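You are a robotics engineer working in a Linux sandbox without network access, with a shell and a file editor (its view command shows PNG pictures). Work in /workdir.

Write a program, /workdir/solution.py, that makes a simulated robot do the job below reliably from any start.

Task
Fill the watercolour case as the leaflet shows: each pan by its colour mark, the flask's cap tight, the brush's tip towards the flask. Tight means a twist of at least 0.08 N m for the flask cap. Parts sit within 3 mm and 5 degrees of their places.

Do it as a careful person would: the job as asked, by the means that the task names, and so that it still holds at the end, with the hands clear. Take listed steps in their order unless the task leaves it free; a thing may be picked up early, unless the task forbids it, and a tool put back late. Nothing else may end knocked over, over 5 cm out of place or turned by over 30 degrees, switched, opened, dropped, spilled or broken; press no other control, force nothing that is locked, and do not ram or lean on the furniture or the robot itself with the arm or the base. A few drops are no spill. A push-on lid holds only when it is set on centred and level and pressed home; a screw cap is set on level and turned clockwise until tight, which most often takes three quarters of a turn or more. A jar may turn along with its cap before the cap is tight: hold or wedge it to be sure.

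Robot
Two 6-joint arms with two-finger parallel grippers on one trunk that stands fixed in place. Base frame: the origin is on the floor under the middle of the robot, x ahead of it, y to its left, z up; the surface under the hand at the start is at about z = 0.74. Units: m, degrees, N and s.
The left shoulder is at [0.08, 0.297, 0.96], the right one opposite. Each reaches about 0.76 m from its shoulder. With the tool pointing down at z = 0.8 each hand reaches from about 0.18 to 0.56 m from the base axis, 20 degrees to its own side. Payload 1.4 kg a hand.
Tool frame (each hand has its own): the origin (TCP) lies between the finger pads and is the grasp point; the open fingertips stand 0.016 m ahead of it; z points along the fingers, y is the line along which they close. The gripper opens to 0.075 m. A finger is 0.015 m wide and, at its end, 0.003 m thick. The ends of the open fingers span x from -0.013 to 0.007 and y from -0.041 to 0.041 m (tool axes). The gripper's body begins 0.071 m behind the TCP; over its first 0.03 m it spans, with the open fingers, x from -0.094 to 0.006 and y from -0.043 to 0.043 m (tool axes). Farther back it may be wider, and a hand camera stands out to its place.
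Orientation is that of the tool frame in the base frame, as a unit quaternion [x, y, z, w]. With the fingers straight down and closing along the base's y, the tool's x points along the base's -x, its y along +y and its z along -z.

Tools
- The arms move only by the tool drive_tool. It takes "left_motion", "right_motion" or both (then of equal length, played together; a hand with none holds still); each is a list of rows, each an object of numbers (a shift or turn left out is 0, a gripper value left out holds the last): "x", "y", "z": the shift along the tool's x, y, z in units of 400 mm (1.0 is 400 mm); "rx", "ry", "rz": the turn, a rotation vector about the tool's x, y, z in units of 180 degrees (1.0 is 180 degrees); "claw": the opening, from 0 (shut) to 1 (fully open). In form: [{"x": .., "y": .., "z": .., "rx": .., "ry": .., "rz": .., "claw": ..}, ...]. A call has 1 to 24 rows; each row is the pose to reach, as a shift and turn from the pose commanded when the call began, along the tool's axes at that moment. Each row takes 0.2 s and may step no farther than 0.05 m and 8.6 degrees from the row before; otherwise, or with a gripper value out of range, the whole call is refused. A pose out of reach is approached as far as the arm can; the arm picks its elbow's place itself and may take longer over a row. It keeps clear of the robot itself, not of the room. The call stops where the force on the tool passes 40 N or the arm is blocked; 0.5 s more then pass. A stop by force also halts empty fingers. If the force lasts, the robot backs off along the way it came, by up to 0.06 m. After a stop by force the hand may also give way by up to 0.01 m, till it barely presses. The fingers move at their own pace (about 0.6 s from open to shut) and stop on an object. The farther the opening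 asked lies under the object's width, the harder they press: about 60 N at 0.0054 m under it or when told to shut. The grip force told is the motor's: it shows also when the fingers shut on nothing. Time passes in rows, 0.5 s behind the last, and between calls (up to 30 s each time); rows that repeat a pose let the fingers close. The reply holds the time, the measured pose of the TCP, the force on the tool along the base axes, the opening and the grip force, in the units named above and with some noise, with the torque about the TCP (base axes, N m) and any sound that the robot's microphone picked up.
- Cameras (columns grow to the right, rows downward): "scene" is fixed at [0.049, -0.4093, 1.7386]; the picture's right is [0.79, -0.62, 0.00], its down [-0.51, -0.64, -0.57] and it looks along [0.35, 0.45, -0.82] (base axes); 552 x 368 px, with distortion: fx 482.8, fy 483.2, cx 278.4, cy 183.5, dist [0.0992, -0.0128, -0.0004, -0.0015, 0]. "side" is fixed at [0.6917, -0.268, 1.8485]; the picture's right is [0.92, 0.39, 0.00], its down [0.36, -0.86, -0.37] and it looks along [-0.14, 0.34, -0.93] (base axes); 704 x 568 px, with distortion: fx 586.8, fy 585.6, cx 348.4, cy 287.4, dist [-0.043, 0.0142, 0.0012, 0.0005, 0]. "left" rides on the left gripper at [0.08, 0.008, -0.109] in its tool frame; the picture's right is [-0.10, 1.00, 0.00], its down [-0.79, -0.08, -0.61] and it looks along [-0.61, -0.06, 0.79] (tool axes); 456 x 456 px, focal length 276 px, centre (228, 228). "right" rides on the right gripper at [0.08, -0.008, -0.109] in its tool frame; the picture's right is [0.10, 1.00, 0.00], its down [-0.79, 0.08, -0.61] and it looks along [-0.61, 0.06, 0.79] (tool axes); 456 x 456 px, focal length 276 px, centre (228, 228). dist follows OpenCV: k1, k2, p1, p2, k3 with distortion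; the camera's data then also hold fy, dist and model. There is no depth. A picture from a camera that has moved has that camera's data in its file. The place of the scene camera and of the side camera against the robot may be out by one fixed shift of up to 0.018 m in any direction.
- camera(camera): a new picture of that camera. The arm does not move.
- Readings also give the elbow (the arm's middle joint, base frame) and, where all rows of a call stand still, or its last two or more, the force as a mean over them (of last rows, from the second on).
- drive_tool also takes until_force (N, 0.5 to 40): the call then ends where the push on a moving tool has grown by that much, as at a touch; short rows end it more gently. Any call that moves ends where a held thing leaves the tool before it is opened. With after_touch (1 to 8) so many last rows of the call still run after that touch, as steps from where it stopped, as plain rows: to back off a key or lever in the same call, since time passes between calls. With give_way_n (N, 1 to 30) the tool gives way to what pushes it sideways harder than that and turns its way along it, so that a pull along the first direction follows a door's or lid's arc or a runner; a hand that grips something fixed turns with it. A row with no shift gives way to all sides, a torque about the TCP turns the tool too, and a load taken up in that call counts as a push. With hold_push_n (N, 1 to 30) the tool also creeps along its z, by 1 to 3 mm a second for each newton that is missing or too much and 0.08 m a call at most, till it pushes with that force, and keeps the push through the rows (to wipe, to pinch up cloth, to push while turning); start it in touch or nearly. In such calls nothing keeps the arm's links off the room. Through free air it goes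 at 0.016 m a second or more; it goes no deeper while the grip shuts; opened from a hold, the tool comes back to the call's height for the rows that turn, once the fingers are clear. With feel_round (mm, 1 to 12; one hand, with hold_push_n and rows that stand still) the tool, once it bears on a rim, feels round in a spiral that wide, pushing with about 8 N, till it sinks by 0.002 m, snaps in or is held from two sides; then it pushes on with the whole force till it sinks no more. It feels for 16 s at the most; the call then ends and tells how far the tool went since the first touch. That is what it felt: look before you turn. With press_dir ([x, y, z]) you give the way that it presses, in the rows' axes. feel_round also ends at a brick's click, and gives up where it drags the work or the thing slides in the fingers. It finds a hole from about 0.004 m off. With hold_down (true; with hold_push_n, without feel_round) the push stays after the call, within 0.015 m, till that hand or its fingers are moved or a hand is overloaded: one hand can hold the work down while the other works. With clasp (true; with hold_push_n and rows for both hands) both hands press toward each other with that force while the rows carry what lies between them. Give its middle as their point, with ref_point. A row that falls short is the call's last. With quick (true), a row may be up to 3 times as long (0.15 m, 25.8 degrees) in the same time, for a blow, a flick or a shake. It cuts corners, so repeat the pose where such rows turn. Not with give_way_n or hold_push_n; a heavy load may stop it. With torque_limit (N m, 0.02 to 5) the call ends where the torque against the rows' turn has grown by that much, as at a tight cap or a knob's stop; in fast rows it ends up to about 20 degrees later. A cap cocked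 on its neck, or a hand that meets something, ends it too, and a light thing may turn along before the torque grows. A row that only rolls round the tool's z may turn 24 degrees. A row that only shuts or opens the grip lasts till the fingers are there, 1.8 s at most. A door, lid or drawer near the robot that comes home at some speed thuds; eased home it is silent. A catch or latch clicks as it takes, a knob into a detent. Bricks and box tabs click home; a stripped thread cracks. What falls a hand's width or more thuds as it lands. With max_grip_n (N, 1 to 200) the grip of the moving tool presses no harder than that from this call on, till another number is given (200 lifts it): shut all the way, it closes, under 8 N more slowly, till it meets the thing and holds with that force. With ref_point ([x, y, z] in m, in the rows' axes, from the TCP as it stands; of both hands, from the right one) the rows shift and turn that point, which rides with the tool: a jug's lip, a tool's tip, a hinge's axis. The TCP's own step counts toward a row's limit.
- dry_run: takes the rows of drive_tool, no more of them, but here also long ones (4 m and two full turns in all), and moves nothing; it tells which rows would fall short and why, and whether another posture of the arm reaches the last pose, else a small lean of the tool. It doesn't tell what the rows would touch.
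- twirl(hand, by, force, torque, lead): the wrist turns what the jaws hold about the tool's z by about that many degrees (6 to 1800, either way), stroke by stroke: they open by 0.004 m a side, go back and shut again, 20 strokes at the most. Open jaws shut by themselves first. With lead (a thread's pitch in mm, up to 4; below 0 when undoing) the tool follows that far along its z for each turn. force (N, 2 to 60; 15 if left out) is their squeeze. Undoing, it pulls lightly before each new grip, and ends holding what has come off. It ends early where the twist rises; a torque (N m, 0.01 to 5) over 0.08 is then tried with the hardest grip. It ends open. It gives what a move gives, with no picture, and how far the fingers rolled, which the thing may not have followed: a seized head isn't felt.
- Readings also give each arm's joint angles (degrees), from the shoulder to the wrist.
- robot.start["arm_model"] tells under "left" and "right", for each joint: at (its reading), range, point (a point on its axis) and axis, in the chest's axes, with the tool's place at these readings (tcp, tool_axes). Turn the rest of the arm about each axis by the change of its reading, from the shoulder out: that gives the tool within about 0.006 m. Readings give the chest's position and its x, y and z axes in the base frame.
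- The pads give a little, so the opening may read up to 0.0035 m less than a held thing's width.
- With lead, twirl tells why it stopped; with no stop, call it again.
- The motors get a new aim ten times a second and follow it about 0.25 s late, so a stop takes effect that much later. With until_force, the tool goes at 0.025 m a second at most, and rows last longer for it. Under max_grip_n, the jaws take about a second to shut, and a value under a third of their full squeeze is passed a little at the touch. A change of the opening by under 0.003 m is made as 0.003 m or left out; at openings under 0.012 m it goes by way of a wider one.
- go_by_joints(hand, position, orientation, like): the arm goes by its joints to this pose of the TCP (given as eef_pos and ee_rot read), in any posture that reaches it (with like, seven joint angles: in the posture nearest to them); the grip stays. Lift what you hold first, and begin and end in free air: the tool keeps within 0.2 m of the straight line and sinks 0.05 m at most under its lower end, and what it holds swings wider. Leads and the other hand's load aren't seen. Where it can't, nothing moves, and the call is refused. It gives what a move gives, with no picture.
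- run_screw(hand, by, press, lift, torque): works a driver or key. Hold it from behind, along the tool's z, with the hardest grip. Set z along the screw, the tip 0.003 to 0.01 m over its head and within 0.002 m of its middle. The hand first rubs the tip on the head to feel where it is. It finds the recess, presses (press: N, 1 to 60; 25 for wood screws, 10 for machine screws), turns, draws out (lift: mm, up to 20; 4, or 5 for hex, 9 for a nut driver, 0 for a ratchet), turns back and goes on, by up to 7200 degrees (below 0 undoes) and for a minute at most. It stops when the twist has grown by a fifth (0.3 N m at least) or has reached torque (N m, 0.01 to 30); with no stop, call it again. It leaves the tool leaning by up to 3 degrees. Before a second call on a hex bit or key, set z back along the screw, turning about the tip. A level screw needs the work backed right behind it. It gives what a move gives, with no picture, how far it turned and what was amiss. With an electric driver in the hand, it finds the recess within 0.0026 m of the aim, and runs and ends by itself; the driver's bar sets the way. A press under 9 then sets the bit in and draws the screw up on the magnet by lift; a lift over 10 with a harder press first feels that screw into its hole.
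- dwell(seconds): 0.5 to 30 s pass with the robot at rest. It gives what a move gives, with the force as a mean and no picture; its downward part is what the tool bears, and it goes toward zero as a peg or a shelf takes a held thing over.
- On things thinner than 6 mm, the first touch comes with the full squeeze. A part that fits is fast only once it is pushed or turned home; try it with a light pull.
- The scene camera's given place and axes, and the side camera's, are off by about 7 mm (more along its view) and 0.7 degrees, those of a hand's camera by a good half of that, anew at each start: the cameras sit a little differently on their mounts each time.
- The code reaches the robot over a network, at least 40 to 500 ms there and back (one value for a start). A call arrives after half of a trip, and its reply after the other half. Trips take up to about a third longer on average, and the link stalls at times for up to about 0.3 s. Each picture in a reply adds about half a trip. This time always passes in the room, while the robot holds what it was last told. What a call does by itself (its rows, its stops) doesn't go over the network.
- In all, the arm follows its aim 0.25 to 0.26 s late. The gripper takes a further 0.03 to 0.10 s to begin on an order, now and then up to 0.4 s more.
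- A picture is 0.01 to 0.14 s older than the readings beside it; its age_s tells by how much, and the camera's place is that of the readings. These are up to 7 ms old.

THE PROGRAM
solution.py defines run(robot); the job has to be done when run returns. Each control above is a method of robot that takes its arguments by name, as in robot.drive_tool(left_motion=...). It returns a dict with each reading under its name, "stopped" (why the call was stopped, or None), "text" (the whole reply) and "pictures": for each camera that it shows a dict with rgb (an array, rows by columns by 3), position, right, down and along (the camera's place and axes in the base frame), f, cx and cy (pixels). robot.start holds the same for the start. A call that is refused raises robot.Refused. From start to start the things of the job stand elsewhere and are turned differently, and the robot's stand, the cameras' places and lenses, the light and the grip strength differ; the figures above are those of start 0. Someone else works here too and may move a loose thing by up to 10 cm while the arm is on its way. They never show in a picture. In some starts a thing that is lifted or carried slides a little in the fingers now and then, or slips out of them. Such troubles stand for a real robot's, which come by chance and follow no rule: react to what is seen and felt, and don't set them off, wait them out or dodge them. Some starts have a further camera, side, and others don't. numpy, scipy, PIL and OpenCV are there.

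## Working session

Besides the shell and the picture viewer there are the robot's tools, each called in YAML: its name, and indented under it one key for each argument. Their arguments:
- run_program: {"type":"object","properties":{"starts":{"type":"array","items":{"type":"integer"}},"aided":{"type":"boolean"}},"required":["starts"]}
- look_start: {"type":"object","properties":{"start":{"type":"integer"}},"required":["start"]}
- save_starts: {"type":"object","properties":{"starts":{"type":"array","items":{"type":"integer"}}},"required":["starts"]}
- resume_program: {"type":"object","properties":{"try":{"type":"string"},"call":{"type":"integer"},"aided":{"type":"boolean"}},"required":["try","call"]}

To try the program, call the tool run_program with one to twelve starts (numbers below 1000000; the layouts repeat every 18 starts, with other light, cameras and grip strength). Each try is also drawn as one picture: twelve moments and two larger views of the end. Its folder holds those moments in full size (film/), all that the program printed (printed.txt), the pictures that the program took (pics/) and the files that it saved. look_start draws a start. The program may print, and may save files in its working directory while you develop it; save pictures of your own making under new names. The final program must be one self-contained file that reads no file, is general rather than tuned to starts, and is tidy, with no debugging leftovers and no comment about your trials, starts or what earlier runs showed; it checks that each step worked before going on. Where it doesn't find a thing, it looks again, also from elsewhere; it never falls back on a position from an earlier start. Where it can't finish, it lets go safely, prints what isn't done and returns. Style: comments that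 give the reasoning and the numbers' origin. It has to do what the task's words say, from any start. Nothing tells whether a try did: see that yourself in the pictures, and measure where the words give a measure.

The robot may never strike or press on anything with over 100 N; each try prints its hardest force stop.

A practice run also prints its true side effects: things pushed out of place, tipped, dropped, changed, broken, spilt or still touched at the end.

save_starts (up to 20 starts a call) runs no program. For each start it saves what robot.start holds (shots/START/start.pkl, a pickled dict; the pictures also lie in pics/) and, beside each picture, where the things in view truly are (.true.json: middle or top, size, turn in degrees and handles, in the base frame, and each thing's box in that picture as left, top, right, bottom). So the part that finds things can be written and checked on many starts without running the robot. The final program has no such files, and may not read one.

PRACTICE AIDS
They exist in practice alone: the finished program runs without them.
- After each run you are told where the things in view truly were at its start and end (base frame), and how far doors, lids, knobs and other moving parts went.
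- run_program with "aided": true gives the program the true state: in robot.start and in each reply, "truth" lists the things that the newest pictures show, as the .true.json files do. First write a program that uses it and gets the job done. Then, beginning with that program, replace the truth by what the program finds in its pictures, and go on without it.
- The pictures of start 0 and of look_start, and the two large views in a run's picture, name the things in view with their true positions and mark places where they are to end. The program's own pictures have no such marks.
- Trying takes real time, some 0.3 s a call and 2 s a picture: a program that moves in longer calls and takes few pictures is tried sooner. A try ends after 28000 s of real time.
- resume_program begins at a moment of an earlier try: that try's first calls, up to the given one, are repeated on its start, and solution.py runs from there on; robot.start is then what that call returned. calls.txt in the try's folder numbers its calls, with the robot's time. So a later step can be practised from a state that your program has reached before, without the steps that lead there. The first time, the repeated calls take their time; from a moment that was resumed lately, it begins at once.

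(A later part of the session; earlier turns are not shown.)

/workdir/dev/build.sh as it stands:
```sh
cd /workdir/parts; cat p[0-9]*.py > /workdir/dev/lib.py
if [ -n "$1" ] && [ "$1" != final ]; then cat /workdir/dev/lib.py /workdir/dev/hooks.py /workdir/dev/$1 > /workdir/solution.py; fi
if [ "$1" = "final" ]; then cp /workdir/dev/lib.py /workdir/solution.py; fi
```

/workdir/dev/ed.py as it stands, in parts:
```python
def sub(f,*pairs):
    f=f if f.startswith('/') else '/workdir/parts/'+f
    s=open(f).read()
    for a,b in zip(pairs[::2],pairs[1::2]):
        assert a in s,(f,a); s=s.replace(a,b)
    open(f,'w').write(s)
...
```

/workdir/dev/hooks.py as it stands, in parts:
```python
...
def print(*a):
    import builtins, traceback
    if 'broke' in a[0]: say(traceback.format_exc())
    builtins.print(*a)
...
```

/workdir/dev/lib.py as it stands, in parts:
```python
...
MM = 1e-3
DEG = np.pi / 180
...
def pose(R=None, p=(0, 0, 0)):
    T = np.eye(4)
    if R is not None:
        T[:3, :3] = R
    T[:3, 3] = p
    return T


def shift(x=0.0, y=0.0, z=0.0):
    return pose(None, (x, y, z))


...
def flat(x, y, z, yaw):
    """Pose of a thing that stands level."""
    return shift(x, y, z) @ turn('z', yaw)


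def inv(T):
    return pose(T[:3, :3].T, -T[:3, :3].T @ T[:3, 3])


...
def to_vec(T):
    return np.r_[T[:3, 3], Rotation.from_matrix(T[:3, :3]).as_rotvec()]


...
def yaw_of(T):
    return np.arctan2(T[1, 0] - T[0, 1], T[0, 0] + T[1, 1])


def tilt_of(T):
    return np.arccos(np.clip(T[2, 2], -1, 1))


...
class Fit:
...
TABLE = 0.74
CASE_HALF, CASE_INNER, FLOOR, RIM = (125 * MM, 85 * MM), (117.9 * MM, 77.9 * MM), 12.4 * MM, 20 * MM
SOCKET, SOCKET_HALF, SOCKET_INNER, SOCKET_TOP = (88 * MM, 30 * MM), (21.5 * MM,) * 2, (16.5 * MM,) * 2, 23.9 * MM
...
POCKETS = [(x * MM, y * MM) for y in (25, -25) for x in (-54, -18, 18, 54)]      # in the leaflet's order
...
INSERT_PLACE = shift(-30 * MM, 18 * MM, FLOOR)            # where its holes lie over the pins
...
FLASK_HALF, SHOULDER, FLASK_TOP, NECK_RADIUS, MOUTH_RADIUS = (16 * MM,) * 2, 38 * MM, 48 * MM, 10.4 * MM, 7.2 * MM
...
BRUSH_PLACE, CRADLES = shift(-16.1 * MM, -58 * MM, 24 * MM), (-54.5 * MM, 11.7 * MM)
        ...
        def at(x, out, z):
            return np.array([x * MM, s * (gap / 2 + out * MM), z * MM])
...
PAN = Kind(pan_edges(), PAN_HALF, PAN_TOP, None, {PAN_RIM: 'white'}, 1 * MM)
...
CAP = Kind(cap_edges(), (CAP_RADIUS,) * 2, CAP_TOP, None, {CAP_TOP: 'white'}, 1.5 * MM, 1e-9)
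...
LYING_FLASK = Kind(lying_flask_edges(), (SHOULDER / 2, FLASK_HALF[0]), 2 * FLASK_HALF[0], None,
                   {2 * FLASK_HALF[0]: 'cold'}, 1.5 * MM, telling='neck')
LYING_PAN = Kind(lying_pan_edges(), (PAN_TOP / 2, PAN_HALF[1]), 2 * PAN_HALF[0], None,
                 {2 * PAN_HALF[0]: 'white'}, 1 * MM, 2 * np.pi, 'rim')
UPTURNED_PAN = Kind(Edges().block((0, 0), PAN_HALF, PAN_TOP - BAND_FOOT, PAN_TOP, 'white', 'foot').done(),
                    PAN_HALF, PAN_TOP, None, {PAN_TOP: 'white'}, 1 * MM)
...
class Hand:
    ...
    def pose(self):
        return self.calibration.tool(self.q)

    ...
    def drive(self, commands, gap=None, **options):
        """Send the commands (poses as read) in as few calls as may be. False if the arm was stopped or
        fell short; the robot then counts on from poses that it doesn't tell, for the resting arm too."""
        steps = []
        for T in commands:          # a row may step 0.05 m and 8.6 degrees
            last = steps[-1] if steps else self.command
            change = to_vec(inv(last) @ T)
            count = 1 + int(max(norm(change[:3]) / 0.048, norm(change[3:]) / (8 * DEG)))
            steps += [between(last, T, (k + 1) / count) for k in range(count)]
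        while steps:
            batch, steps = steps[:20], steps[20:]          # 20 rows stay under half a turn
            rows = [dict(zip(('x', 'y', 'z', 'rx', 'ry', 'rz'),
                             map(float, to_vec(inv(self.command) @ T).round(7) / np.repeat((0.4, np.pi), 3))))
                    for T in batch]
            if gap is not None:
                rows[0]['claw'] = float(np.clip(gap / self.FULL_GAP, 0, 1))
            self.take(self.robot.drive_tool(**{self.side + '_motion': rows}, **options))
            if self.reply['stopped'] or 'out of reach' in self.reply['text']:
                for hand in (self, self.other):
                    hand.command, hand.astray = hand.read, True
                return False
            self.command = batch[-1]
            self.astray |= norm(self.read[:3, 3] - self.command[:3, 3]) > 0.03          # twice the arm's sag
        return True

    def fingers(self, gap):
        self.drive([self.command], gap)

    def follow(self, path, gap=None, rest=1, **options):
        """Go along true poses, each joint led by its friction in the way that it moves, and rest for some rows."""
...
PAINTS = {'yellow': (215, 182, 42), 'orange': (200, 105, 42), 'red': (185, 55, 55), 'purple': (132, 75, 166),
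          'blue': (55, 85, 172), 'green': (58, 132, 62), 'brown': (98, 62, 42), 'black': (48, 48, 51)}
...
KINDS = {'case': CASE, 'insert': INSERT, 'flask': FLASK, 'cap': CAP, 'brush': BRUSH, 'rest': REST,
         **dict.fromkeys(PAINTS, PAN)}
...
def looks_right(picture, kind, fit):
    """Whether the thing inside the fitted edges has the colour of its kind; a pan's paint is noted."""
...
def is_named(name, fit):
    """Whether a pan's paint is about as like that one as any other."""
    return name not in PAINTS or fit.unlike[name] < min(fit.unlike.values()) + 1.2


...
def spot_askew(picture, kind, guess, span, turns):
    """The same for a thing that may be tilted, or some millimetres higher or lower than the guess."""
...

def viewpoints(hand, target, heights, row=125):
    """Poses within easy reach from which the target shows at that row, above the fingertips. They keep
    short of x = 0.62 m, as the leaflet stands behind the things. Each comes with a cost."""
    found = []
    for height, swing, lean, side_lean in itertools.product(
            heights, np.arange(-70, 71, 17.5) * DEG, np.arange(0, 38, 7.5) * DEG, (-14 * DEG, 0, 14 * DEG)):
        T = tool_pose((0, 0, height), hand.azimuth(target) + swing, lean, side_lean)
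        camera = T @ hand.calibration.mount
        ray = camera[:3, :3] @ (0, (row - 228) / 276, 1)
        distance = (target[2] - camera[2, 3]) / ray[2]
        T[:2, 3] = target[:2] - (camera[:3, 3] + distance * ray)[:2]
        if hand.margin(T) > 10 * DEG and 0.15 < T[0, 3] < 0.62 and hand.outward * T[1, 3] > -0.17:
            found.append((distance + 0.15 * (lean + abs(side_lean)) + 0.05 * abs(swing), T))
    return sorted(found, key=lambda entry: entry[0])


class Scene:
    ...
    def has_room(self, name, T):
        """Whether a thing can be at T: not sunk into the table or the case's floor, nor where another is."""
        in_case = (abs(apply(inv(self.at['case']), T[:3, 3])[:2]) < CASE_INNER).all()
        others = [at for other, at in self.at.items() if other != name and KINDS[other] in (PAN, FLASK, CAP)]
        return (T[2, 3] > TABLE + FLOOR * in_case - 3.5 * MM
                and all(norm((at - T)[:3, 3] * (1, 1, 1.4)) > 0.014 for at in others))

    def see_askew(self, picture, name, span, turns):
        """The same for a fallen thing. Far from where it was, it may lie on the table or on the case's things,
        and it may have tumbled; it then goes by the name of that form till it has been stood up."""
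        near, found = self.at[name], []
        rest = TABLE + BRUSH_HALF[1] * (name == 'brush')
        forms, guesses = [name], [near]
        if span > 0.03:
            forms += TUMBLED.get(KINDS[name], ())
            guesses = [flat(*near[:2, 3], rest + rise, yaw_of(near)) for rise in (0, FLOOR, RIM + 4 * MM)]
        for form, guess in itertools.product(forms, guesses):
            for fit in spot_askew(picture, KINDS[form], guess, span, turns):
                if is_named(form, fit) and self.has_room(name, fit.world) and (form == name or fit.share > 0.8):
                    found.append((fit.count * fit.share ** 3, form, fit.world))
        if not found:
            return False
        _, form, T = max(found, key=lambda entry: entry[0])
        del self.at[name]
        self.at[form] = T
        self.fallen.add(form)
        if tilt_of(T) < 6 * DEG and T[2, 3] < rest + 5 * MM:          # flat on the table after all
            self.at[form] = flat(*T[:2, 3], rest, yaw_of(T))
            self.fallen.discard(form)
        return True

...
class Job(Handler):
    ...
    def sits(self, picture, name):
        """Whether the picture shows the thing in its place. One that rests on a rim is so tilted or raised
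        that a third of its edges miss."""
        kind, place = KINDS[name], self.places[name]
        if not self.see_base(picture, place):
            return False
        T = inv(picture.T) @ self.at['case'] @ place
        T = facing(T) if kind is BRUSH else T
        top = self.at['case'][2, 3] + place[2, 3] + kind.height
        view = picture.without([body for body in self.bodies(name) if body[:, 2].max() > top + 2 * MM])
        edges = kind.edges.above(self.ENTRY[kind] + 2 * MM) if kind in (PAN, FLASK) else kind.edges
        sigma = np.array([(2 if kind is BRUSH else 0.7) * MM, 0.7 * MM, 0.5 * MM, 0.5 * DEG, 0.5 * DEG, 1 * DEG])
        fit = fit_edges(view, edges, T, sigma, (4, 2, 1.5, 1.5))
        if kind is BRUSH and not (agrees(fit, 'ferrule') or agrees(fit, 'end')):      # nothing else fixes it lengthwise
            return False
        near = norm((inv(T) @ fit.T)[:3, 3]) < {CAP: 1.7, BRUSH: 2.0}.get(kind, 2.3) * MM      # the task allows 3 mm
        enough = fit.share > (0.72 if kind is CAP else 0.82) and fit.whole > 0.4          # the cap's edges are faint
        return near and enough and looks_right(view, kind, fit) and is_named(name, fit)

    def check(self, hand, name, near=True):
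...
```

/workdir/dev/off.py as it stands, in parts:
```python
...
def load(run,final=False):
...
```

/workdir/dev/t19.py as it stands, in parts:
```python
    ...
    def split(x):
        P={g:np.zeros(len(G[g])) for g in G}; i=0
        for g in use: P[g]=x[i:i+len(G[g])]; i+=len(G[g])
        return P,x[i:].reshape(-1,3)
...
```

```bash
cd /workdir; for s in 045_start131 045_start132 045_start134 045_start136 065_start179; do echo == $s; grep -E "see_askew" runs/$s/dev.txt | cut -c1-190 | head -24; done
```

```text
== 045_start131
 162       see_askew p55 yellow 120.0m 3141.6m = True lying pan(399.9,-133.9,29.6,169.3)t9true(404,-139,12,-101,t90)
 164         see_askew p56 lying pan 15.0m 261.8m = True lying pan(400.2,-138.8,26.6,161.0)t10true(404,-139,12,-101,t90)
 166         see_askew p57 lying pan 15.0m 261.8m = True lying pan(396.3,-140.9,28.5,171.5)t8true(404,-139,12,-101,t90)
 168         see_askew p58 lying pan 15.0m 261.8m = True lying pan(398.6,-145.5,26.2,163.2)t8true(404,-139,12,-101,t90)
 174         see_askew p59 lying pan 15.0m 261.8m = True lying pan(398.7,-145.7,23.7,146.7)t20true(402,-145,12,-105,t90)
 176         see_askew p60 lying pan 15.0m 261.8m = True lying pan(398.1,-149.6,22.3,166.8)t5true(402,-145,12,-105,t90)
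 178         see_askew p61 lying pan 15.0m 261.8m = True lying pan(404.0,-141.7,20.5,163.9)t3true(402,-145,12,-105,t90)
 223    see_askew p79 yellow 120.0m 3141.6m = True lying pan(408.5,-146.5,12.5,163.8)t1true(404,-143,12,-106,t90)
 239       see_askew p82 orange 120.0m 3141.6m = True orange(325.1,125.0,0.0,89.4)t0true(324,124,0,-91,t0) lying pan(408.5,-146.5,12.5,163.8)t1true(404,-143,12,-106,t90)
 297       see_askew p94 purple 120.0m 3141.6m = True purple(393.1,-420.7,0.0,31.3)t0true(394,-421,0,32,t0) lying pan(408.5,-146.5,12.5,163.8)t1true(404,-143,12,-106,t90)
 316       see_askew p98 purple 120.0m 3141.6m = True purple(413.2,-72.8,9.8,89.9)t4true(411,-76,12,91,t0) lying pan(408.5,-146.5,12.5,163.8)t1true(404,-143,12,-106,t90)
 354       see_askew p106 green 120.0m 3141.6m = True green(359.6,-1.2,16.1,90.2)t3true(357,-3,18,-89,t0) lying pan(408.5,-146.5,12.5,163.8)t1true(404,-143,12,-106,t90)
 358     see_askew p108 green 15.0m 261.8m = True green(356.8,-1.1,19.5,91.2)t0true(357,-3,18,-89,t0) lying pan(408.5,-146.5,12.5,163.8)t1true(404,-143,12,-106,t90)
 448      see_askew p125 flask 120.0m 3141.6m = True lying flask(521.2,-303.8,0.0,-87.0)t0true(520,-309,0,3,t90)
 484    see_askew p142 flask 120.0m 3141.6m = False flask(369.9,-50.6,0.1,-90.0)t0true(520,-309,0,3,t90) lying flask(521.2,-303.8,0.0,-87.0)t0true(520,-309,0,3,t90)
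 486    see_askew p143 flask 120.0m 3141.6m = False flask(369.9,-50.6,0.1,-90.0)t0true(520,-309,0,3,t90) lying flask(521.2,-303.8,0.0,-87.0)t0true(520,-309,0,3,t90)
 488    see_askew p144 flask 120.0m 3141.6m = False flask(369.9,-50.6,0.1,-90.0)t0true(520,-309,0,3,t90) lying flask(521.2,-303.8,0.0,-87.0)t0true(520,-309,0,3,t90)
 546    see_askew p167 yellow 120.0m 3141.6m = True lying pan(410.3,-146.9,9.2,164.6)t2true(404,-143,12,-106,t90)
 548     see_askew p168 purple 15.0m 261.8m = True purple(412.9,-74.7,10.7,89.9)t4true(411,-76,12,90,t0) lying pan(410.3,-146.9,9.2,164.6)t2true(404,-143,12,-106,t90)
 597    see_askew p188 flask 120.0m 3141.6m = False flask(367.8,-51.4,-0.2,-90.0)t0true(520,-309,0,3,t90) lying flask(521.2,-303.8,0.0,-87.0)t0true(520,-309,0,3,t90)
 599    see_askew p189 flask 120.0m 3141.6m = False flask(367.8,-51.4,-0.2,-90.0)t0true(520,-309,0,3,t90) lying flask(521.2,-303.8,0.0,-87.0)t0true(520,-309,0,3,t90)
 601    see_askew p190 flask 120.0m 3141.6m = False flask(367.8,-51.4,-0.2,-90.0)t0true(520,-309,0,3,t90) lying flask(521.2,-303.8,0.0,-87.0)t0true(520,-309,0,3,t90)
 642    see_askew p209 yellow 120.0m 3141.6m = True lying pan(410.3,-147.9,9.4,163.3)t3true(404,-143,12,-106,t90)
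 679    see_askew p226 flask 120.0m 3141.6m = False flask(368.5,-50.7,-1.5,-90.0)t0true(520,-309,0,3,t90) lying flask(521.2,-303.8,0.0,-87.0)t0true(520,-309,0,3,t90)
== 045_start132
 105      see_askew p39 green 120.0m 3141.6m = True green(451.3,69.5,0.0,-3.9)t0true(449,69,0,-4,t0)
 246       see_askew p73 orange 120.0m 3141.6m = True lying pan(400.4,50.2,21.6,-108.6)t14true(403,48,12,-178,t84)
 250         see_askew p74 lying pan 15.0m 261.8m = True lying pan(401.4,44.7,17.5,-117.3)t12true(403,48,12,-178,t84)
 262       see_askew p76 orange 120.0m 3141.6m = True orange(371.0,-137.5,0.0,92.2)t0true(371,-137,0,92,t0)
 300       see_askew p84 red 120.0m 3141.6m = True red(459.9,477.6,0.0,-82.7)t0true(459,475,0,97,t0)
 331       see_askew p92 purple 120.0m 3141.6m = True purple(343.8,-11.8,16.6,166.1)t1true(342,-10,18,-14,t0)
 337     see_askew p94 purple 15.0m 261.8m = True purple(343.0,-11.6,17.7,167.0)t2true(342,-10,18,-14,t0)
 434       see_askew p112 black 120.0m 3141.6m = True black(360.2,242.7,0.0,44.5)t0true(360,241,0,-136,t0)
 472       see_askew p120 flask 120.0m 3141.6m = True lying flask(318.4,-1.1,19.2,1.8)t25true(315,-1,12,-88,t61)
 475         see_askew p121 lying flask 15.0m 261.8m = True lying flask(318.5,-4.2,19.9,2.0)t28true(315,-1,12,-88,t61)
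 486       see_askew p123 flask 120.0m 3141.6m = True flask(326.1,-158.7,0.0,92.3)t0true(327,-157,0,2,t0)
 526       see_askew p131 cap 120.0m 3141.6m = True cap(296.3,-16.9,28.4,122.4)t10true(300,-23,10,47,t29)
 531     see_askew p133 cap 15.0m 261.8m = True cap(293.4,-23.7,26.3,122.4)t19true(300,-23,10,47,t29)
 541     see_askew p134 cap 15.0m 261.8m = True cap(298.0,-17.9,23.8,123.5)t16true(299,-26,9,30,t29)
 546     see_askew p135 cap 15.0m 261.8m = True cap(298.8,-24.1,18.5,119.2)t27true(299,-26,9,30,t29)
 637       see_askew p141 brush 120.0m 3141.6m = True brush(565.8,-124.7,5.0,-108.5)t0true(563,-122,-1,-108,t12)
== 045_start134
  98       see_askew p36 red 120.0m 3141.6m = True red(289.6,63.1,0.0,22.3)t0true(288,61,0,-157,t0)
 165       see_askew p51 yellow 120.0m 3141.6m = True yellow(512.0,-62.5,11.8,93.4)t1true(509,-64,12,-86,t0)
 169     see_askew p53 yellow 15.0m 261.8m = True yellow(510.8,-61.0,12.8,93.8)t1true(509,-64,12,-86,t0)
 240       see_askew p68 purple 120.0m 3141.6m = True purple(560.8,-314.3,0.0,97.8)t21true(552,-313,0,94,t0)
 244     see_askew p70 purple 15.0m 261.8m = True purple(553.9,-312.4,0.0,93.9)t0true(552,-313,0,94,t0)
 256      see_askew p76 purple 120.0m 3141.6m = True purple(554.0,-315.6,2.2,93.1)t6true(552,-313,0,94,t0)
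 258     see_askew p77 purple 15.0m 261.8m = True purple(554.5,-312.1,0.6,93.6)t9true(552,-313,0,94,t0)
 348       see_askew p96 green 120.0m 3141.6m = True green(363.3,-299.1,0.0,52.1)t0true(363,-298,0,-128,t0)
 398      see_askew p108 black 120.0m 3141.6m = True black(388.9,95.4,0.0,-156.5)t0true(388,92,0,24,t0)
 428       see_askew p115 flask 120.0m 3141.6m = True lying flask(515.3,-234.6,18.5,3.9)t28true(511,-236,11,-176,t64)
 430         see_askew p116 lying flask 15.0m 261.8m = True lying flask(513.5,-236.0,19.7,3.5)t24true(511,-236,11,-176,t64)
 441       see_askew p118 flask 120.0m 3141.6m = True flask(453.3,-359.5,0.0,0.7)t0true(453,-360,0,-179,t0)
 479       see_askew p126 cap 120.0m 3141.6m = True cap(478.0,-348.8,8.6,148.0)t1true(480,-349,0,-107,t180)
 483     see_askew p128 cap 15.0m 261.8m = False cap(478.0,-348.8,8.6,148.0)t1true(480,-349,0,-107,t180)
 485      see_askew p129 cap 120.0m 3141.6m = True cap(478.4,-350.7,7.1,147.9)t0true(480,-349,0,-107,t180)
 487     see_askew p130 cap 15.0m 261.8m = False cap(478.4,-350.7,7.1,147.9)t0true(480,-349,0,-107,t180)
 489      see_askew p131 cap 120.0m 3141.6m = True cap(478.3,-350.8,6.6,147.0)t1true(480,-349,0,-107,t180)
 491     see_askew p132 cap 15.0m 261.8m = False cap(478.3,-350.8,6.6,147.0)t1true(480,-349,0,-107,t180)
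 493      see_askew p133 cap 120.0m 3141.6m = True cap(486.1,-351.7,9.8,151.5)t37true(480,-349,0,-107,t180)
 495     see_askew p134 cap 15.0m 261.8m = False cap(486.1,-351.7,9.8,151.5)t37true(480,-349,0,-107,t180)
 497      see_askew p135 cap 120.0m 3141.6m = True cap(477.8,-351.3,7.3,150.9)t1true(480,-349,0,-107,t180)
 499     see_askew p136 cap 15.0m 261.8m = False cap(477.8,-351.3,7.3,150.9)t1true(480,-349,0,-107,t180)
 501      see_askew p137 cap 120.0m 3141.6m = True cap(485.0,-351.1,12.5,160.3)t36true(480,-349,0,-107,t180)
 503     see_askew p138 cap 15.0m 261.8m = False cap(485.0,-351.1,12.5,160.3)t36true(480,-349,0,-107,t180)
== 045_start136
 180       see_askew p56 orange 120.0m 3141.6m = True lying pan(416.0,-16.6,21.2,-49.7)t7true(420,-19,18,-38,t90)
 183         see_askew p57 lying pan 15.0m 261.8m = True lying pan(419.3,-17.5,9.5,-50.3)t3true(420,-19,18,-38,t90)
 199       see_askew p59 orange 120.0m 3141.6m = True orange(467.6,77.7,0.0,-0.3)t0true(469,76,0,-1,t0)
 258       see_askew p71 purple 120.0m 3141.6m = True purple(407.4,-252.6,0.0,130.2)t0true(409,-255,0,129,t0)
 343       see_askew p87 brown 120.0m 3141.6m = True brown(413.2,-333.6,0.0,36.2)t0true(411,-333,0,-144,t0)
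 381       see_askew p95 black 120.0m 3141.6m = True black(330.3,56.3,0.0,-63.5)t0true(333,56,0,116,t0)
 417       see_askew p103 flask 120.0m 3141.6m = True flask(482.3,-250.6,0.0,-54.2)t0true(483,-250,0,-144,t0)
 454       see_askew p111 cap 120.0m 3141.6m = True cap(480.2,-292.6,23.0,-52.3)t27true(487,-290,0,-131,t0)
 458     see_askew p113 cap 15.0m 261.8m = True cap(483.5,-295.9,19.2,-48.0)t30true(487,-290,0,-131,t0)
 460     see_askew p114 cap 15.0m 261.8m = True cap(483.1,-296.8,18.1,-45.4)t37true(487,-290,0,-131,t0)
 462     see_askew p115 cap 15.0m 261.8m = True cap(483.0,-292.3,5.3,-50.0)t4true(487,-290,0,-131,t0)
 464     see_askew p116 cap 15.0m 261.8m = True cap(485.4,-290.7,2.2,-51.5)t7true(487,-290,0,-131,t0)
 552       see_askew p122 brush 120.0m 3141.6m = True brush(587.3,-343.4,21.0,-107.3)t1true(587,-345,7,-107,t54)
 556     see_askew p124 brush 15.0m 261.8m = True brush(587.2,-343.7,21.9,-106.1)t3true(587,-345,7,-107,t54)
== 065_start179
 176      see_askew p58 insert 120.0m 3141.6m = True insert(563.9,189.5,0.0,68.7)t0true(560,192,0,69,t0)
 234     see_askew p70 yellow 15.0m 261.8m = True yellow(413.9,98.5,14.0,-95.1)t18true(411,98,12,-97,t0)
 236     see_askew p71 yellow 15.0m 261.8m = True yellow(415.3,96.2,13.5,-96.4)t23true(411,98,12,-97,t0)
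 397       see_askew p105 black 120.0m 3141.6m = True lying pan(415.2,120.1,15.3,83.2)t36true(411,97,12,-97,t0)
 401         see_askew p106 lying pan 15.0m 261.8m = True lying pan(409.4,122.6,36.3,82.9)t31true(411,97,12,-97,t0)
 405         see_askew p107 lying pan 15.0m 261.8m = True lying pan(419.4,133.2,37.5,80.8)t10true(411,97,12,-97,t0)
 407         see_askew p108 lying pan 15.0m 261.8m = True lying pan(418.3,111.3,59.4,82.8)t21true(411,97,12,-97,t0)
 410         see_askew p109 lying pan 15.0m 261.8m = True lying pan(404.9,131.5,63.7,86.9)t18true(411,97,12,-97,t0)
 412         see_askew p110 lying pan 15.0m 261.8m = True lying pan(417.6,129.4,66.7,83.7)t8true(411,97,12,-97,t0)
 422         see_askew p111 lying pan 15.0m 261.8m = True lying pan(415.7,116.0,67.3,83.5)t11true(411,97,12,-97,t0)
```

```bash
cd /workdir/dev; sh build.sh; cat > t54.py <<'E'
from off import *
import sys,re
def tumbled(p,near,forms):
    out=[]
    for form in forms:
        fs=[f for rise in (0,FLOOR,RIM+4*MM) for f in spot_askew(p,KINDS[form],flat(*near[:2,3],TABLE+rise,yaw_of(near)),0.12,np.pi) if f.share>0.78]
        fs.sort(key=lambda f:-f.count*f.share**3)
        for f in fs[:2]: out.append(f'{form[:8]} n{f.count} s{f.share:.2f} w{f.whole:.2f} ({f.world[0,3]*1e3:.0f},{f.world[1,3]*1e3:.0f},{f.world[2,3]*1e3-740:.0f}) t{tilt_of(f.world)/DEG:.0f}')
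    return out
if sys.argv[1]=='g':
  for run,k,name in (('045_start131',55,'yellow'),('045_start131',79,'yellow'),('045_start131',167,'yellow'),('045_start132',73,'orange'),('045_start136',56,'orange'),('065_start179',105,'black')):
    P,_=load(run); p=P[k]; near=p.at.get(name,p.at['case']); print(run,k,*tumbled(p,near,('lying pan','upturned pan')),sep='\n   ')
else:
  for run in ('065_start173','065_start176','062_start168','061_start163','059_start158'):
    P,_=load(run)
    ks=[k for k,p in enumerate(P) if p.placed and len(p.placed)>2 and p.gap>0.06]
    for k in ks[::max(1,len(ks)//3)][:3]+[len(P)-1]:
        p=P[k]; print(run,k,*tumbled(p,p.at['case'],('lying pan','upturned pan','lying flask')),sep='\n   ')
E
(timeout 500 python t54.py g > /tmp/g.txt 2>&1 &) ; timeout 550 python t54.py p > /tmp/p.txt 2>&1; cat /tmp/g.txt /tmp/p.txt
```

```text
045_start131
   55
   lying pa n29 s0.88 w0.88 (400,-134,30) t9
   lying pa n32 s0.82 w0.82 (409,-139,14) t20
   upturned n27 s0.84 w0.84 (351,-3,25) t43
   upturned n25 s0.78 w0.78 (348,6,12) t41
045_start131
   79
   lying pa n28 s0.90 w0.85 (418,-151,-1) t11
   lying pa n28 s0.90 w0.90 (409,-146,12) t1
   upturned n14 s1.00 w1.00 (438,-66,1) t25
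   upturned n16 s0.94 w0.59 (348,49,1) t36
045_start131
   167
   lying pa n28 s0.90 w0.90 (414,-149,4) t6
   lying pa n28 s0.90 w0.90 (418,-151,-1) t11
   upturned n25 s0.78 w0.78 (350,-21,3) t33
045_start132
   73
   lying pa n42 s0.93 w0.93 (400,50,22) t14
   lying pa n42 s0.93 w0.93 (401,49,22) t8
   upturned n14 s1.00 w1.00 (331,-28,0) t25
   upturned n26 s0.81 w0.81 (451,74,10) t14
045_start136
   56
   lying pa n44 s0.98 w0.98 (416,-17,21) t7
   lying pa n44 s0.98 w0.98 (416,-17,21) t7
   upturned n23 s0.92 w0.92 (374,38,-1) t11
   upturned n22 s0.88 w0.88 (362,29,-1) t9
065_start179
   105
   lying pa n34 s0.87 w0.87 (415,119,16) t35
   lying pa n31 s0.79 w0.79 (413,77,2) t22
   upturned n28 s0.88 w0.88 (387,105,9) t23
   upturned n26 s0.81 w0.81 (338,11,4) t31
065_start173
   98
   upturned n26 s0.81 w0.81 (398,-6,1) t32
   upturned n26 s0.81 w0.81 (392,-13,15) t36
065_start173
   98
   upturned n26 s0.81 w0.81 (398,-6,1) t32
   upturned n26 s0.81 w0.81 (392,-13,15) t36
065_start176
   103
   upturned n18 s0.86 w0.86 (465,29,-3) t8
   upturned n18 s0.86 w0.86 (455,33,12) t14
065_start176
   104
   upturned n26 s0.81 w0.81 (462,23,-2) t37
   upturned n20 s0.87 w0.62 (437,136,20) t26
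065_start176
   104
   upturned n26 s0.81 w0.81 (462,23,-2) t37
   upturned n20 s0.87 w0.62 (437,136,20) t26
062_start168
   107
062_start168
   108
   upturned n20 s0.80 w0.80 (434,45,-0) t33
   upturned n11 s0.79 w0.79 (446,46,2) t27
062_start168
   108
   upturned n20 s0.80 w0.80 (434,45,-0) t33
   upturned n11 s0.79 w0.79 (446,46,2) t27
061_start163
   88
   upturned n15 s0.79 w0.79 (347,-61,6) t26
   upturned n11 s0.79 w0.79 (366,-26,26) t26
061_start163
   101
   upturned n26 s0.81 w0.81 (404,-32,7) t41
   upturned n25 s0.78 w0.78 (406,-29,-0) t39
061_start163
   101
   upturned n26 s0.81 w0.81 (404,-32,7) t41
   upturned n25 s0.78 w0.78 (406,-29,-0) t39
059_start158
   103
059_start158
   108
   upturned n17 s0.89 w0.89 (457,23,16) t26
   upturned n25 s0.78 w0.78 (456,21,1) t40
059_start158
   108
   upturned n17 s0.89 w0.89 (457,23,16) t26
   upturned n25 s0.78 w0.78 (456,21,1) t40
```

```bash
cd /workdir/dev; cat > t55.py <<'E'
from off import *
import re,lib
for run in sorted(glob.glob('/workdir/runs/0[456][0-9]_*')):
    try: L=open(run+'/dev.txt').read()
    except Exception: continue
    ks=re.findall(r'sits p(\d+) (yellow|orange|red|purple|blue|green|brown|black) = False (\S+) (\[.*?\]) (\S*)',L)
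    if not ks: continue
    try: P,_=load(run.split('/')[-1])
    except Exception as e: print(run,e); continue
    for k,name,f,d,tr in ks:
        k=int(k)
        if k>=len(P): continue
        p=P[k]; job=object.__new__(Job); job.at=dict(p.at); job.placed=set(p.placed); job.fallen=set()
        job.places = {'insert': INSERT_PLACE, **{n: INSERT_PLACE @ shift(*xy) for n, xy in zip(PAINTS, POCKETS)},'flask': shift(*SOCKET, FLOOR), 'cap': shift(*SOCKET, FLOOR + SHOULDER), 'brush': BRUSH_PLACE}
        last=[]; fe=lib.fit_edges
        def g(*a,**kw): r=fe(*a,**kw); last.append((r,a[2])); return r
        lib.fit_edges=g; r=job.sits(p,name); lib.fit_edges=fe
        fit,T=last[-1]
        print(run[-12:],k,name,r,f,f'{fit.count}/{fit.share:.2f} w{fit.whole:.2f}',{str(k):tuple(map(int,v)) for k,v in fit.parts.items()},np.round(to_vec(inv(T)@fit.T)[:3]*1e3,1),tr)
E
timeout 550 python t55.py 2>&1 | cut -c1-220
```

```text
043_start126 85 brown False fit43/0.81 43/0.81 w0.74 {'paint': (10, 20), 'rim': (33, 33)} [ 0.2  0.2 -0.1] true(356,25,12,101,t0)
043_start128 112 yellow False fit27/1.00 27/1.00 w0.40 {'paint': (12, 12), 'rim': (15, 15)} [-0.2 -0.1 -0. ] true(292,-148,12,-114,t0)
043_start129 80 green False fit44/0.79 44/0.79 w0.76 {'paint': (12, 22), 'rim': (32, 34)} [-0.2  0.1  0.2] true(404,89,12,-112,t0)
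043_start129 85 brown False fit38/0.70 38/0.70 w0.66 {'rim': (27, 33), 'paint': (11, 21)} [-0.1 -0.1 -0.4] true(390,57,12,-112,t0)
043_start135 59 yellow False fit46/0.74 46/0.74 w0.74 {'paint': (22, 26), 'rim': (24, 36)} [-0.3  1.  -0.7] true(385,120,12,-75,t0)
043_start135 60 yellow False fit51/0.75 51/0.75 w0.75 {'paint': (32, 32), 'rim': (19, 36)} [-1.   0.9 -0.3] true(385,120,12,-75,t0)
043_start135 61 yellow False fit43/0.74 43/0.74 w0.74 {'paint': (20, 22), 'rim': (23, 36)} [-1.   0.6  0.6] true(385,120,12,-75,t0)
043_start135 90 brown False fit28/0.53 28/0.53 w0.48 {'paint': (10, 20), 'rim': (18, 33)} [-0.5  0.1  0.2] true(355,38,12,105,t0)
/workdir/runs/044_start131 list index out of range
/workdir/runs/044_start132 list index out of range
/workdir/runs/044_start134 list index out of range
/workdir/runs/044_start136 list index out of range
045_start131 117 brown False fit33/0.62 33/0.62 w0.57 {'paint': (11, 21), 'rim': (22, 32)} [-0.3  0.3  0. ] true(361,-40,12,91,t0)
045_start131 149 orange False fit51/0.81 51/0.81 w0.75 {'paint': (31, 31), 'rim': (20, 32)} [-0.   0.6 -0. ] true(410,-4,12,-90,t0)
045_start131 191 orange False fit51/0.81 51/0.81 w0.75 {'paint': (30, 30), 'rim': (21, 33)} [ 0.1  1.  -0.1] true(410,-4,12,-90,t0)
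045_start131 229 orange False fit50/0.81 50/0.81 w0.74 {'paint': (30, 30), 'rim': (20, 32)} [ 0.1  0.9 -0.1] true(410,-4,12,-90,t0)
045_start136 129 yellow False fit55/0.81 54/0.79 w0.79 {'paint': (30, 32), 'rim': (24, 36)} [-0.4  0.9  0. ] true(378,6,12,-51,t0)
049_start146 76 red False fit34/0.67 34/0.67 w0.59 {'paint': (9, 19), 'rim': (25, 32)} [-0.1  0.3  0.2] true(323,-86,12,-115,t0)
049_start146 111 yellow False fit24/1.00 24/1.00 w0.35 {'paint': (11, 11), 'rim': (13, 13)} [-0.5  0.1 -0. ] true(292,-150,12,-115,t0)
049_start148 69 red False fit44/0.79 44/0.79 w0.65 {'rim': (22, 34), 'paint': (22, 22)} [0.1 0.3 0.4] true(361,-40,12,-10,t0)
049_start148 82 green False fit42/0.81 42/0.81 w0.72 {'rim': (32, 32), 'paint': (10, 20)} [0.4 0.5 0.2] true(319,-84,12,-10,t0)
055_start145 88 brown False fit42/0.81 42/0.81 w0.72 {'paint': (11, 20), 'rim': (31, 32)} [-0.1  0.   0.2] true(360,-37,12,-90,t0)
055_start148 79 green False fit42/0.81 42/0.81 w0.72 {'rim': (32, 32), 'paint': (10, 20)} [ 0.3 -0.1  0.2] true(318,-85,12,-10,t0)
055_start150 85 green False fit43/0.64 43/0.64 w0.63 {'paint': (26, 32), 'rim': (17, 35)} [-0.5 -1.   0.3] true(407,51,18,3,t0)
055_start150 86 green False fit54/0.81 54/0.81 w0.79 {'paint': (26, 32), 'rim': (28, 35)} [ 1.3 -0.7  1. ] true(407,51,18,3,t0)
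055_start150 87 green False fit29/0.43 29/0.43 w0.43 {'paint': (15, 32), 'rim': (14, 36)} [-1.7  0.4  0.2] true(407,51,18,3,t0)
055_start150 113 yellow False fit55/0.81 55/0.81 w0.81 {'paint': (32, 32), 'rim': (23, 36)} [-0.8  0.7  0.1] true(449,1,12,-178,t0)
056_start152 50 yellow False fit49/0.79 49/0.79 w0.79 {'paint': (24, 26), 'rim': (25, 36)} [-0.3  0.8  0.1] true(509,-63,12,-86,t0)
056_start154 61 red False fit45/0.82 45/0.82 w0.78 {'rim': (33, 33), 'paint': (12, 22)} [-0.6  0.4  0.1] true(423,-47,12,-50,t0)
056_start155 98 yellow False fit53/0.78 53/0.78 w0.78 {'paint': (32, 32), 'rim': (21, 36)} [-1.1 -0.2 -0.1] true(448,-58,12,178,t0)
056_start166 67 red False fit41/0.73 41/0.73 w0.71 {'rim': (29, 34), 'paint': (12, 22)} [-0.1 -0.2 -0.3] true(357,-41,12,-1,t0)
056_start166 83 green False fit38/0.73 38/0.73 w0.66 {'rim': (28, 32), 'paint': (10, 20)} [ 0.3 -0.6  0.2] true(322,-91,12,-1,t0)
059_start158 63 yellow False fit44/0.76 44/0.76 w0.76 {'paint': (13, 22), 'rim': (31, 36)} [-0.4  0.   0.2] true(488,71,12,-137,t0)
059_start159 113 purple False fit47/0.81 47/0.81 w0.81 {'paint': (12, 22), 'rim': (35, 36)} [-0.4 -0.3 -0. ] true(479,74,12,-165,t0)
059_start159 114 purple False fit46/0.79 46/0.79 w0.79 {'paint': (22, 22), 'rim': (24, 36)} [-0.2 -0.4  0.4] true(479,74,12,-165,t0)
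059_start159 128 brown False fit42/0.81 42/0.81 w0.72 {'paint': (10, 20), 'rim': (32, 32)} [ 0.  -0.2  0.5] true(501,132,12,-164,t0)
059_start160 84 green False fit41/0.79 41/0.79 w0.71 {'rim': (21, 32), 'paint': (20, 20)} [0.8 0.4 0.4] true(319,-90,12,179,t0)
059_start161 87 green False fit53/0.79 53/0.79 w0.78 {'paint': (23, 32), 'rim': (30, 35)} [-0.5 -0.3  0.5] true(358,66,12,-97,t0)
059_start166 67 red False fit42/0.75 42/0.75 w0.72 {'rim': (20, 34), 'paint': (22, 22)} [ 0.2 -0.   0.3] true(357,-43,12,-1,t0)
059_start166 81 green False fit37/0.71 37/0.71 w0.64 {'rim': (27, 32), 'paint': (10, 20)} [ 0.7  0.1 -0.1] true(322,-91,12,-1,t0)
061_start159 99 yellow False fit23/0.74 24/0.77 w0.35 {'paint': (13, 13), 'rim': (11, 18)} [-0.   0.7  0.2] true(520,67,12,41,t0)
061_start163 87 black False fit37/0.64 37/0.64 w0.64 {'rim': (24, 36), 'paint': (13, 22)} [-0.   0.1  0. ] true(366,-100,12,111,t0)
061_start164 79 red False fit37/0.73 37/0.73 w0.64 {'paint': (9, 19), 'rim': (28, 32)} [0.1 0.3 0.3] true(322,-82,12,-114,t0)
061_start164 121 yellow False fit21/1.00 21/1.00 w0.31 {'paint': (9, 9), 'rim': (12, 12)} [-0.5 -0.4  0. ] true(293,-148,12,-114,t0)
061_start165 84 brown False fit41/0.76 41/0.76 w0.71 {'rim': (30, 33), 'paint': (11, 21)} [-0.4 -0.5  0.1] true(389,59,12,-112,t0)
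061_start172 96 yellow False fit51/0.75 52/0.76 w0.76 {'paint': (27, 32), 'rim': (25, 36)} [ 0.1  0.4 -0.1] true(380,6,12,-50,t0)
062_start167 69 brown False fit39/0.74 39/0.74 w0.67 {'paint': (11, 20), 'rim': (28, 33)} [-0.2 -0.2  0.3] true(407,-23,12,87,t0)
062_start168 107 yellow False fit55/0.81 55/0.81 w0.81 {'paint': (32, 32), 'rim': (23, 36)} [-0.9  0.7  0.2] true(451,2,12,3,t0)
062_start182 120 red False fit38/0.73 38/0.73 w0.66 {'paint': (10, 20), 'rim': (28, 32)} [-0.1  0.3  0.5] true(324,-85,12,-115,t0)
062_start182 164 yellow False fit17/1.00 17/1.00 w0.25 {'paint': (7, 7), 'rim': (10, 10)} [-0.3  0.1 -0. ] true(295,-150,12,-115,t0)
065_start175 66 red False fit50/0.81 50/0.81 w0.81 {'paint': (23, 26), 'rim': (27, 36)} [-0.3 -0.  -0.2] true(370,-127,12,-5,t0)
065_start178 80 green False fit40/0.77 40/0.77 w0.69 {'rim': (30, 32), 'paint': (10, 20)} [ 0.2  0.1 -0.1] true(320,-90,12,175,t0)
065_start179 66 yellow True fit47/0.81 48/0.83 w0.83 {'paint': (21, 22), 'rim': (27, 36)} [-1.1  0.5  0.1] true(411,98,12,-97,t0)
065_start179 67 yellow False fit54/0.79 54/0.79 w0.79 {'paint': (31, 32), 'rim': (23, 36)} [-0.8  0.8  0.2] true(411,98,12,-97,t0)
065_start179 68 yellow False fit53/0.78 53/0.78 w0.78 {'paint': (32, 32), 'rim': (21, 36)} [-0.6  0.5  0.3] true(411,98,12,-97,t0)
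065_start179 76 yellow False fit49/0.79 49/0.79 w0.79 {'paint': (24, 26), 'rim': (25, 36)} [0.2 0.8 0.3] true(412,96,12,-97,t0)
065_start179 97 green False fit39/0.71 39/0.71 w0.67 {'paint': (12, 21), 'rim': (27, 34)} [-0.2 -0.1 -0.2] true(357,67,12,-98,t0)
```

```bash
cd /workdir/dev; cat > t56.py <<'E'
exec(open('t54.py').read().split("if sys.argv")[0])
for run,k,name in (('045_start131',125,'flask'),('045_start132',120,'flask'),('045_start134',115,'flask')):
    P,_=load(run); p=P[k]; near=p.at.get(name,p.at['case']); print(run,k,*tumbled(p,near,('lying flask',)),sep='\n   ')
E
timeout 500 python t56.py; grep -h -o -E "true\([^)]*t1[78][0-9]\)" ../runs/0*/dev.txt | sort | uniq -c | head; grep -l upturned ../runs/*/printed.txt
```

```text
045_start131
   125
   lying fl n66 s1.00 w1.00 (521,-304,3) t5
   lying fl n66 s1.00 w1.00 (521,-304,4) t5
045_start132
   120
   lying fl n38 s0.81 w0.81 (318,-1,19) t25
045_start134
   115
   lying fl n38 s1.00 w1.00 (515,-235,18) t28
   lying fl n38 s1.00 w1.00 (514,-234,19) t26
     94 true(480,-349,0,-107,t180)
      1 true(490,-357,0,117,t180)
      1 true(490,-357,0,122,t180)
      1 true(490,-358,0,115,t180)
      1 true(490,-359,0,119,t180)
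     63 true(491,-359,0,127,t180)
```

```bash
cd /workdir/dev; cat > t57.py <<'E'
from off import *
import re,lib,sys
rows=[]
for run in sorted(glob.glob('/workdir/runs/0[56][0-9]_*'))[int(sys.argv[1])::2]:
    try: L=open(run+'/dev.txt').read()
    except Exception: continue
    ks=re.findall(r'sits p(\d+) (yellow|orange|red|purple|blue|green|brown|black) = True fit(\d+)/(\S+) (\[.*?\]) (\S*)',L)
    ks=[k for k in ks if float(k[3])<0.91]
    if not ks: continue
    P,_=load(run.split('/')[-1])
    for k,name,n,f,d,tr in ks:
        k=int(k)
        p=P[k]; job=object.__new__(Job); job.at=dict(p.at); job.placed=set(p.placed); job.fallen=set()
        job.places = {'insert': INSERT_PLACE, **{n: INSERT_PLACE @ shift(*xy) for n, xy in zip(PAINTS, POCKETS)},'flask': shift(*SOCKET, FLOOR), 'cap': shift(*SOCKET, FLOOR + SHOULDER), 'brush': BRUSH_PLACE}
        last=[]; fe=lib.fit_edges
        def g(*a,**kw): r=fe(*a,**kw); last.append((r,a[2])); return r
        lib.fit_edges=g; r=job.sits(p,name); lib.fit_edges=fe
        fit,T=last[-1]
        best=max(a/b for a,b in fit.parts.values())
        rows.append(best)
        if best<0.91: print(run[-12:],k,name,f'{fit.count}/{fit.share:.2f}',{str(k):tuple(map(int,v)) for k,v in fit.parts.items()},tr)
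print(len(rows))
E
(timeout 500 python t57.py 0 > /tmp/a.txt 2>&1 &); timeout 550 python t57.py 1 > /tmp/b.txt 2>&1; sleep 20; cat /tmp/a.txt /tmp/b.txt | cut -c1-150; grep -h -E "sits p[0-9]+ (yellow|orange|red|purple|blue|green|brown|black) = True" ../runs/0[56]*/dev.txt | wc -l
```

```text
055_start145 72 red 56/0.82 {'rim': (30, 36), 'paint': (26, 32)} true(410,-36,12,91,t0)
056_start153 55 yellow 52/0.84 {'rim': (31, 36), 'paint': (21, 26)} true(400,134,12,-75,t0)
056_start153 81 brown 45/0.83 {'rim': (27, 33), 'paint': (18, 21)} true(370,51,12,106,t0)
056_start155 75 green 53/0.85 {'rim': (31, 36), 'paint': (22, 26)} true(414,-6,12,-3,t0)
061_start159 56 yellow 48/0.83 {'rim': (32, 36), 'paint': (16, 22)} true(521,69,12,41,t0)
062_start167 65 green 57/0.86 {'rim': (29, 34), 'paint': (28, 32)} true(409,11,12,-93,t0)
065_start175 62 orange 51/0.82 {'rim': (31, 36), 'paint': (20, 26)} true(404,-131,12,-5,t0)
30
055_start143 88 green 55/0.83 {'rim': (27, 34), 'paint': (28, 32)} true(361,67,12,-97,t0)
056_start152 98 yellow 43/0.84 {'rim': (22, 26), 'paint': (21, 25)} true(508,-64,12,-86,t0)
059_start159 105 orange 53/0.85 {'rim': (31, 36), 'paint': (22, 26)} true(548,92,12,-164,t0)
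34
576
```

```bash
cd /workdir/dev; cat > e1.py <<'E'
from ed import *
sub('p4_hand.py', """                return True
        self.misses.append(T)
        return False
""", """                return True
            if self.hold and self.gap < self.hold.width - 4 * MM:          # stopped as the thing slipped out
                return False
        self.misses.append(T)
        return False
""")
sub('p5_find.py', """                if is_named(form, fit) and self.has_room(name, fit.world) and (form == name or fit.share > 0.8):
                    found.append((fit.count * fit.share ** 3, form, fit.world))
""", """                if is_named(form, fit) and self.has_room(name, fit.world) and is_plain(KINDS[form], fit):
                    found.append((fit.count * fit.share ** 3, form, fit.world))
""",
"""def viewpoints(hand""", '''def is_plain(kind, fit):
    """A tumbled pan shows few edges, and the white insert can mimic them in a steep or a high pose."""
    if kind in (LYING_PAN, UPTURNED_PAN):
        return fit.share > 0.82 and fit.count >= 24 and tilt_of(fit.world) < 20 * DEG and fit.world[2, 3] < TABLE + 0.035
    return kind is not LYING_FLASK or fit.share > 0.75


def viewpoints(hand''')
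sub('p8_steps.py', """        enough = fit.share > (0.72 if kind is CAP else 0.82) and fit.whole > 0.4          # the cap's edges are faint
        return near and enough and looks_right(view, kind, fit) and is_named(name, fit)
""", """        enough = fit.share > (0.72 if kind in (CAP, PAN) else 0.82) and fit.whole > 0.4
        if kind is PAN:          # the light may blot out a side of its white rim or of its paint, but not of both
            enough = enough and any(good > 0.9 * count for good, count in fit.parts.values())
        return near and enough and looks_right(view, kind, fit) and is_named(name, fit)
""", """        \"\"\"Whether the picture shows the thing in its place. One that rests on a rim is so tilted or raised
        that a third of its edges miss.\"\"\"
""", """        \"\"\"Whether the picture shows the thing in its place. One that rests on a rim is so tilted or raised
        that many of its edges miss; some of the white cap's are too faint to show even so.\"\"\"
""")
E
python e1.py; sh build.sh; awk 'length>120' lib.py; cd ..; grep -n "see_askew p5[6-9]\|see_askew p74\|see_askew p57" runs/045_start13[126]/dev.txt | head -3; sh dev/lg.sh 065_start179 160 180 "" 160 | head -30
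```

```text
        return fit.share > 0.82 and fit.count >= 24 and tilt_of(fit.world) < 20 * DEG and fit.world[2, 3] < TABLE + 0.035
runs/045_start131/dev.txt:71: 164         see_askew p56 lying pan 15.0m 261.8m = True lying pan(400.2,-138.8,26.6,161.0)t10true(404,-139,12,-101,t90)
runs/045_start131/dev.txt:72: 166         see_askew p57 lying pan 15.0m 261.8m = True lying pan(396.3,-140.9,28.5,171.5)t8true(404,-139,12,-101,t90)
runs/045_start131/dev.txt:73: 168         see_askew p58 lying pan 15.0m 261.8m = True lying pan(398.6,-145.5,26.2,163.2)t8true(404,-139,12,-101,t90)
 160 > search insert
 162 see p55 insert 160.0m 3141.6m = True (594.9,161.8,0.1,90.9)true(592,163,0,91,t0)
 162 < search = True 
 162 < pull_insert = True 
 162 > set_aside insert
 164 see p56 insert 20.0m 209.4m = True (595.5,161.1,0.6,90.9)true(592,163,0,91,t0)
 167 close_on <insert left w8 l25 g7.3> = True 
 168 see_held <insert left w8 l25 g7.3> p57 = True [-0.2 1.2 -0.4 0.1 0.1 -0.2]
 170 STOPPED drive_tool stopped in row 7 (left hand): the held thing left the tool; the commanded pose is now the measured one
 173 carry <insert left w8 l25 g0.0> (530.0,240.0,20.0,0.0) = False 
 173 > put_back <insert left w8 l25 g0.0>
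 174 > search insert
 176 see_base p58 (-241.4,141.1,-722.7,97.1) = False (358.9,17.0,0.0,-97.0)true(359,19,0,-97,t0)
 176 see_askew p58 insert 120.0m 3141.6m = True insert(563.9,189.5,0.0,68.7)t0true(560,192,0,69,t0)
 176 < search = True 
 176 < put_back = None 
 176 < set_aside = True 
 179 see p59 insert 20.0m 209.4m = True (565.9,188.9,0.2,68.7)true(560,192,0,69,t0)
```

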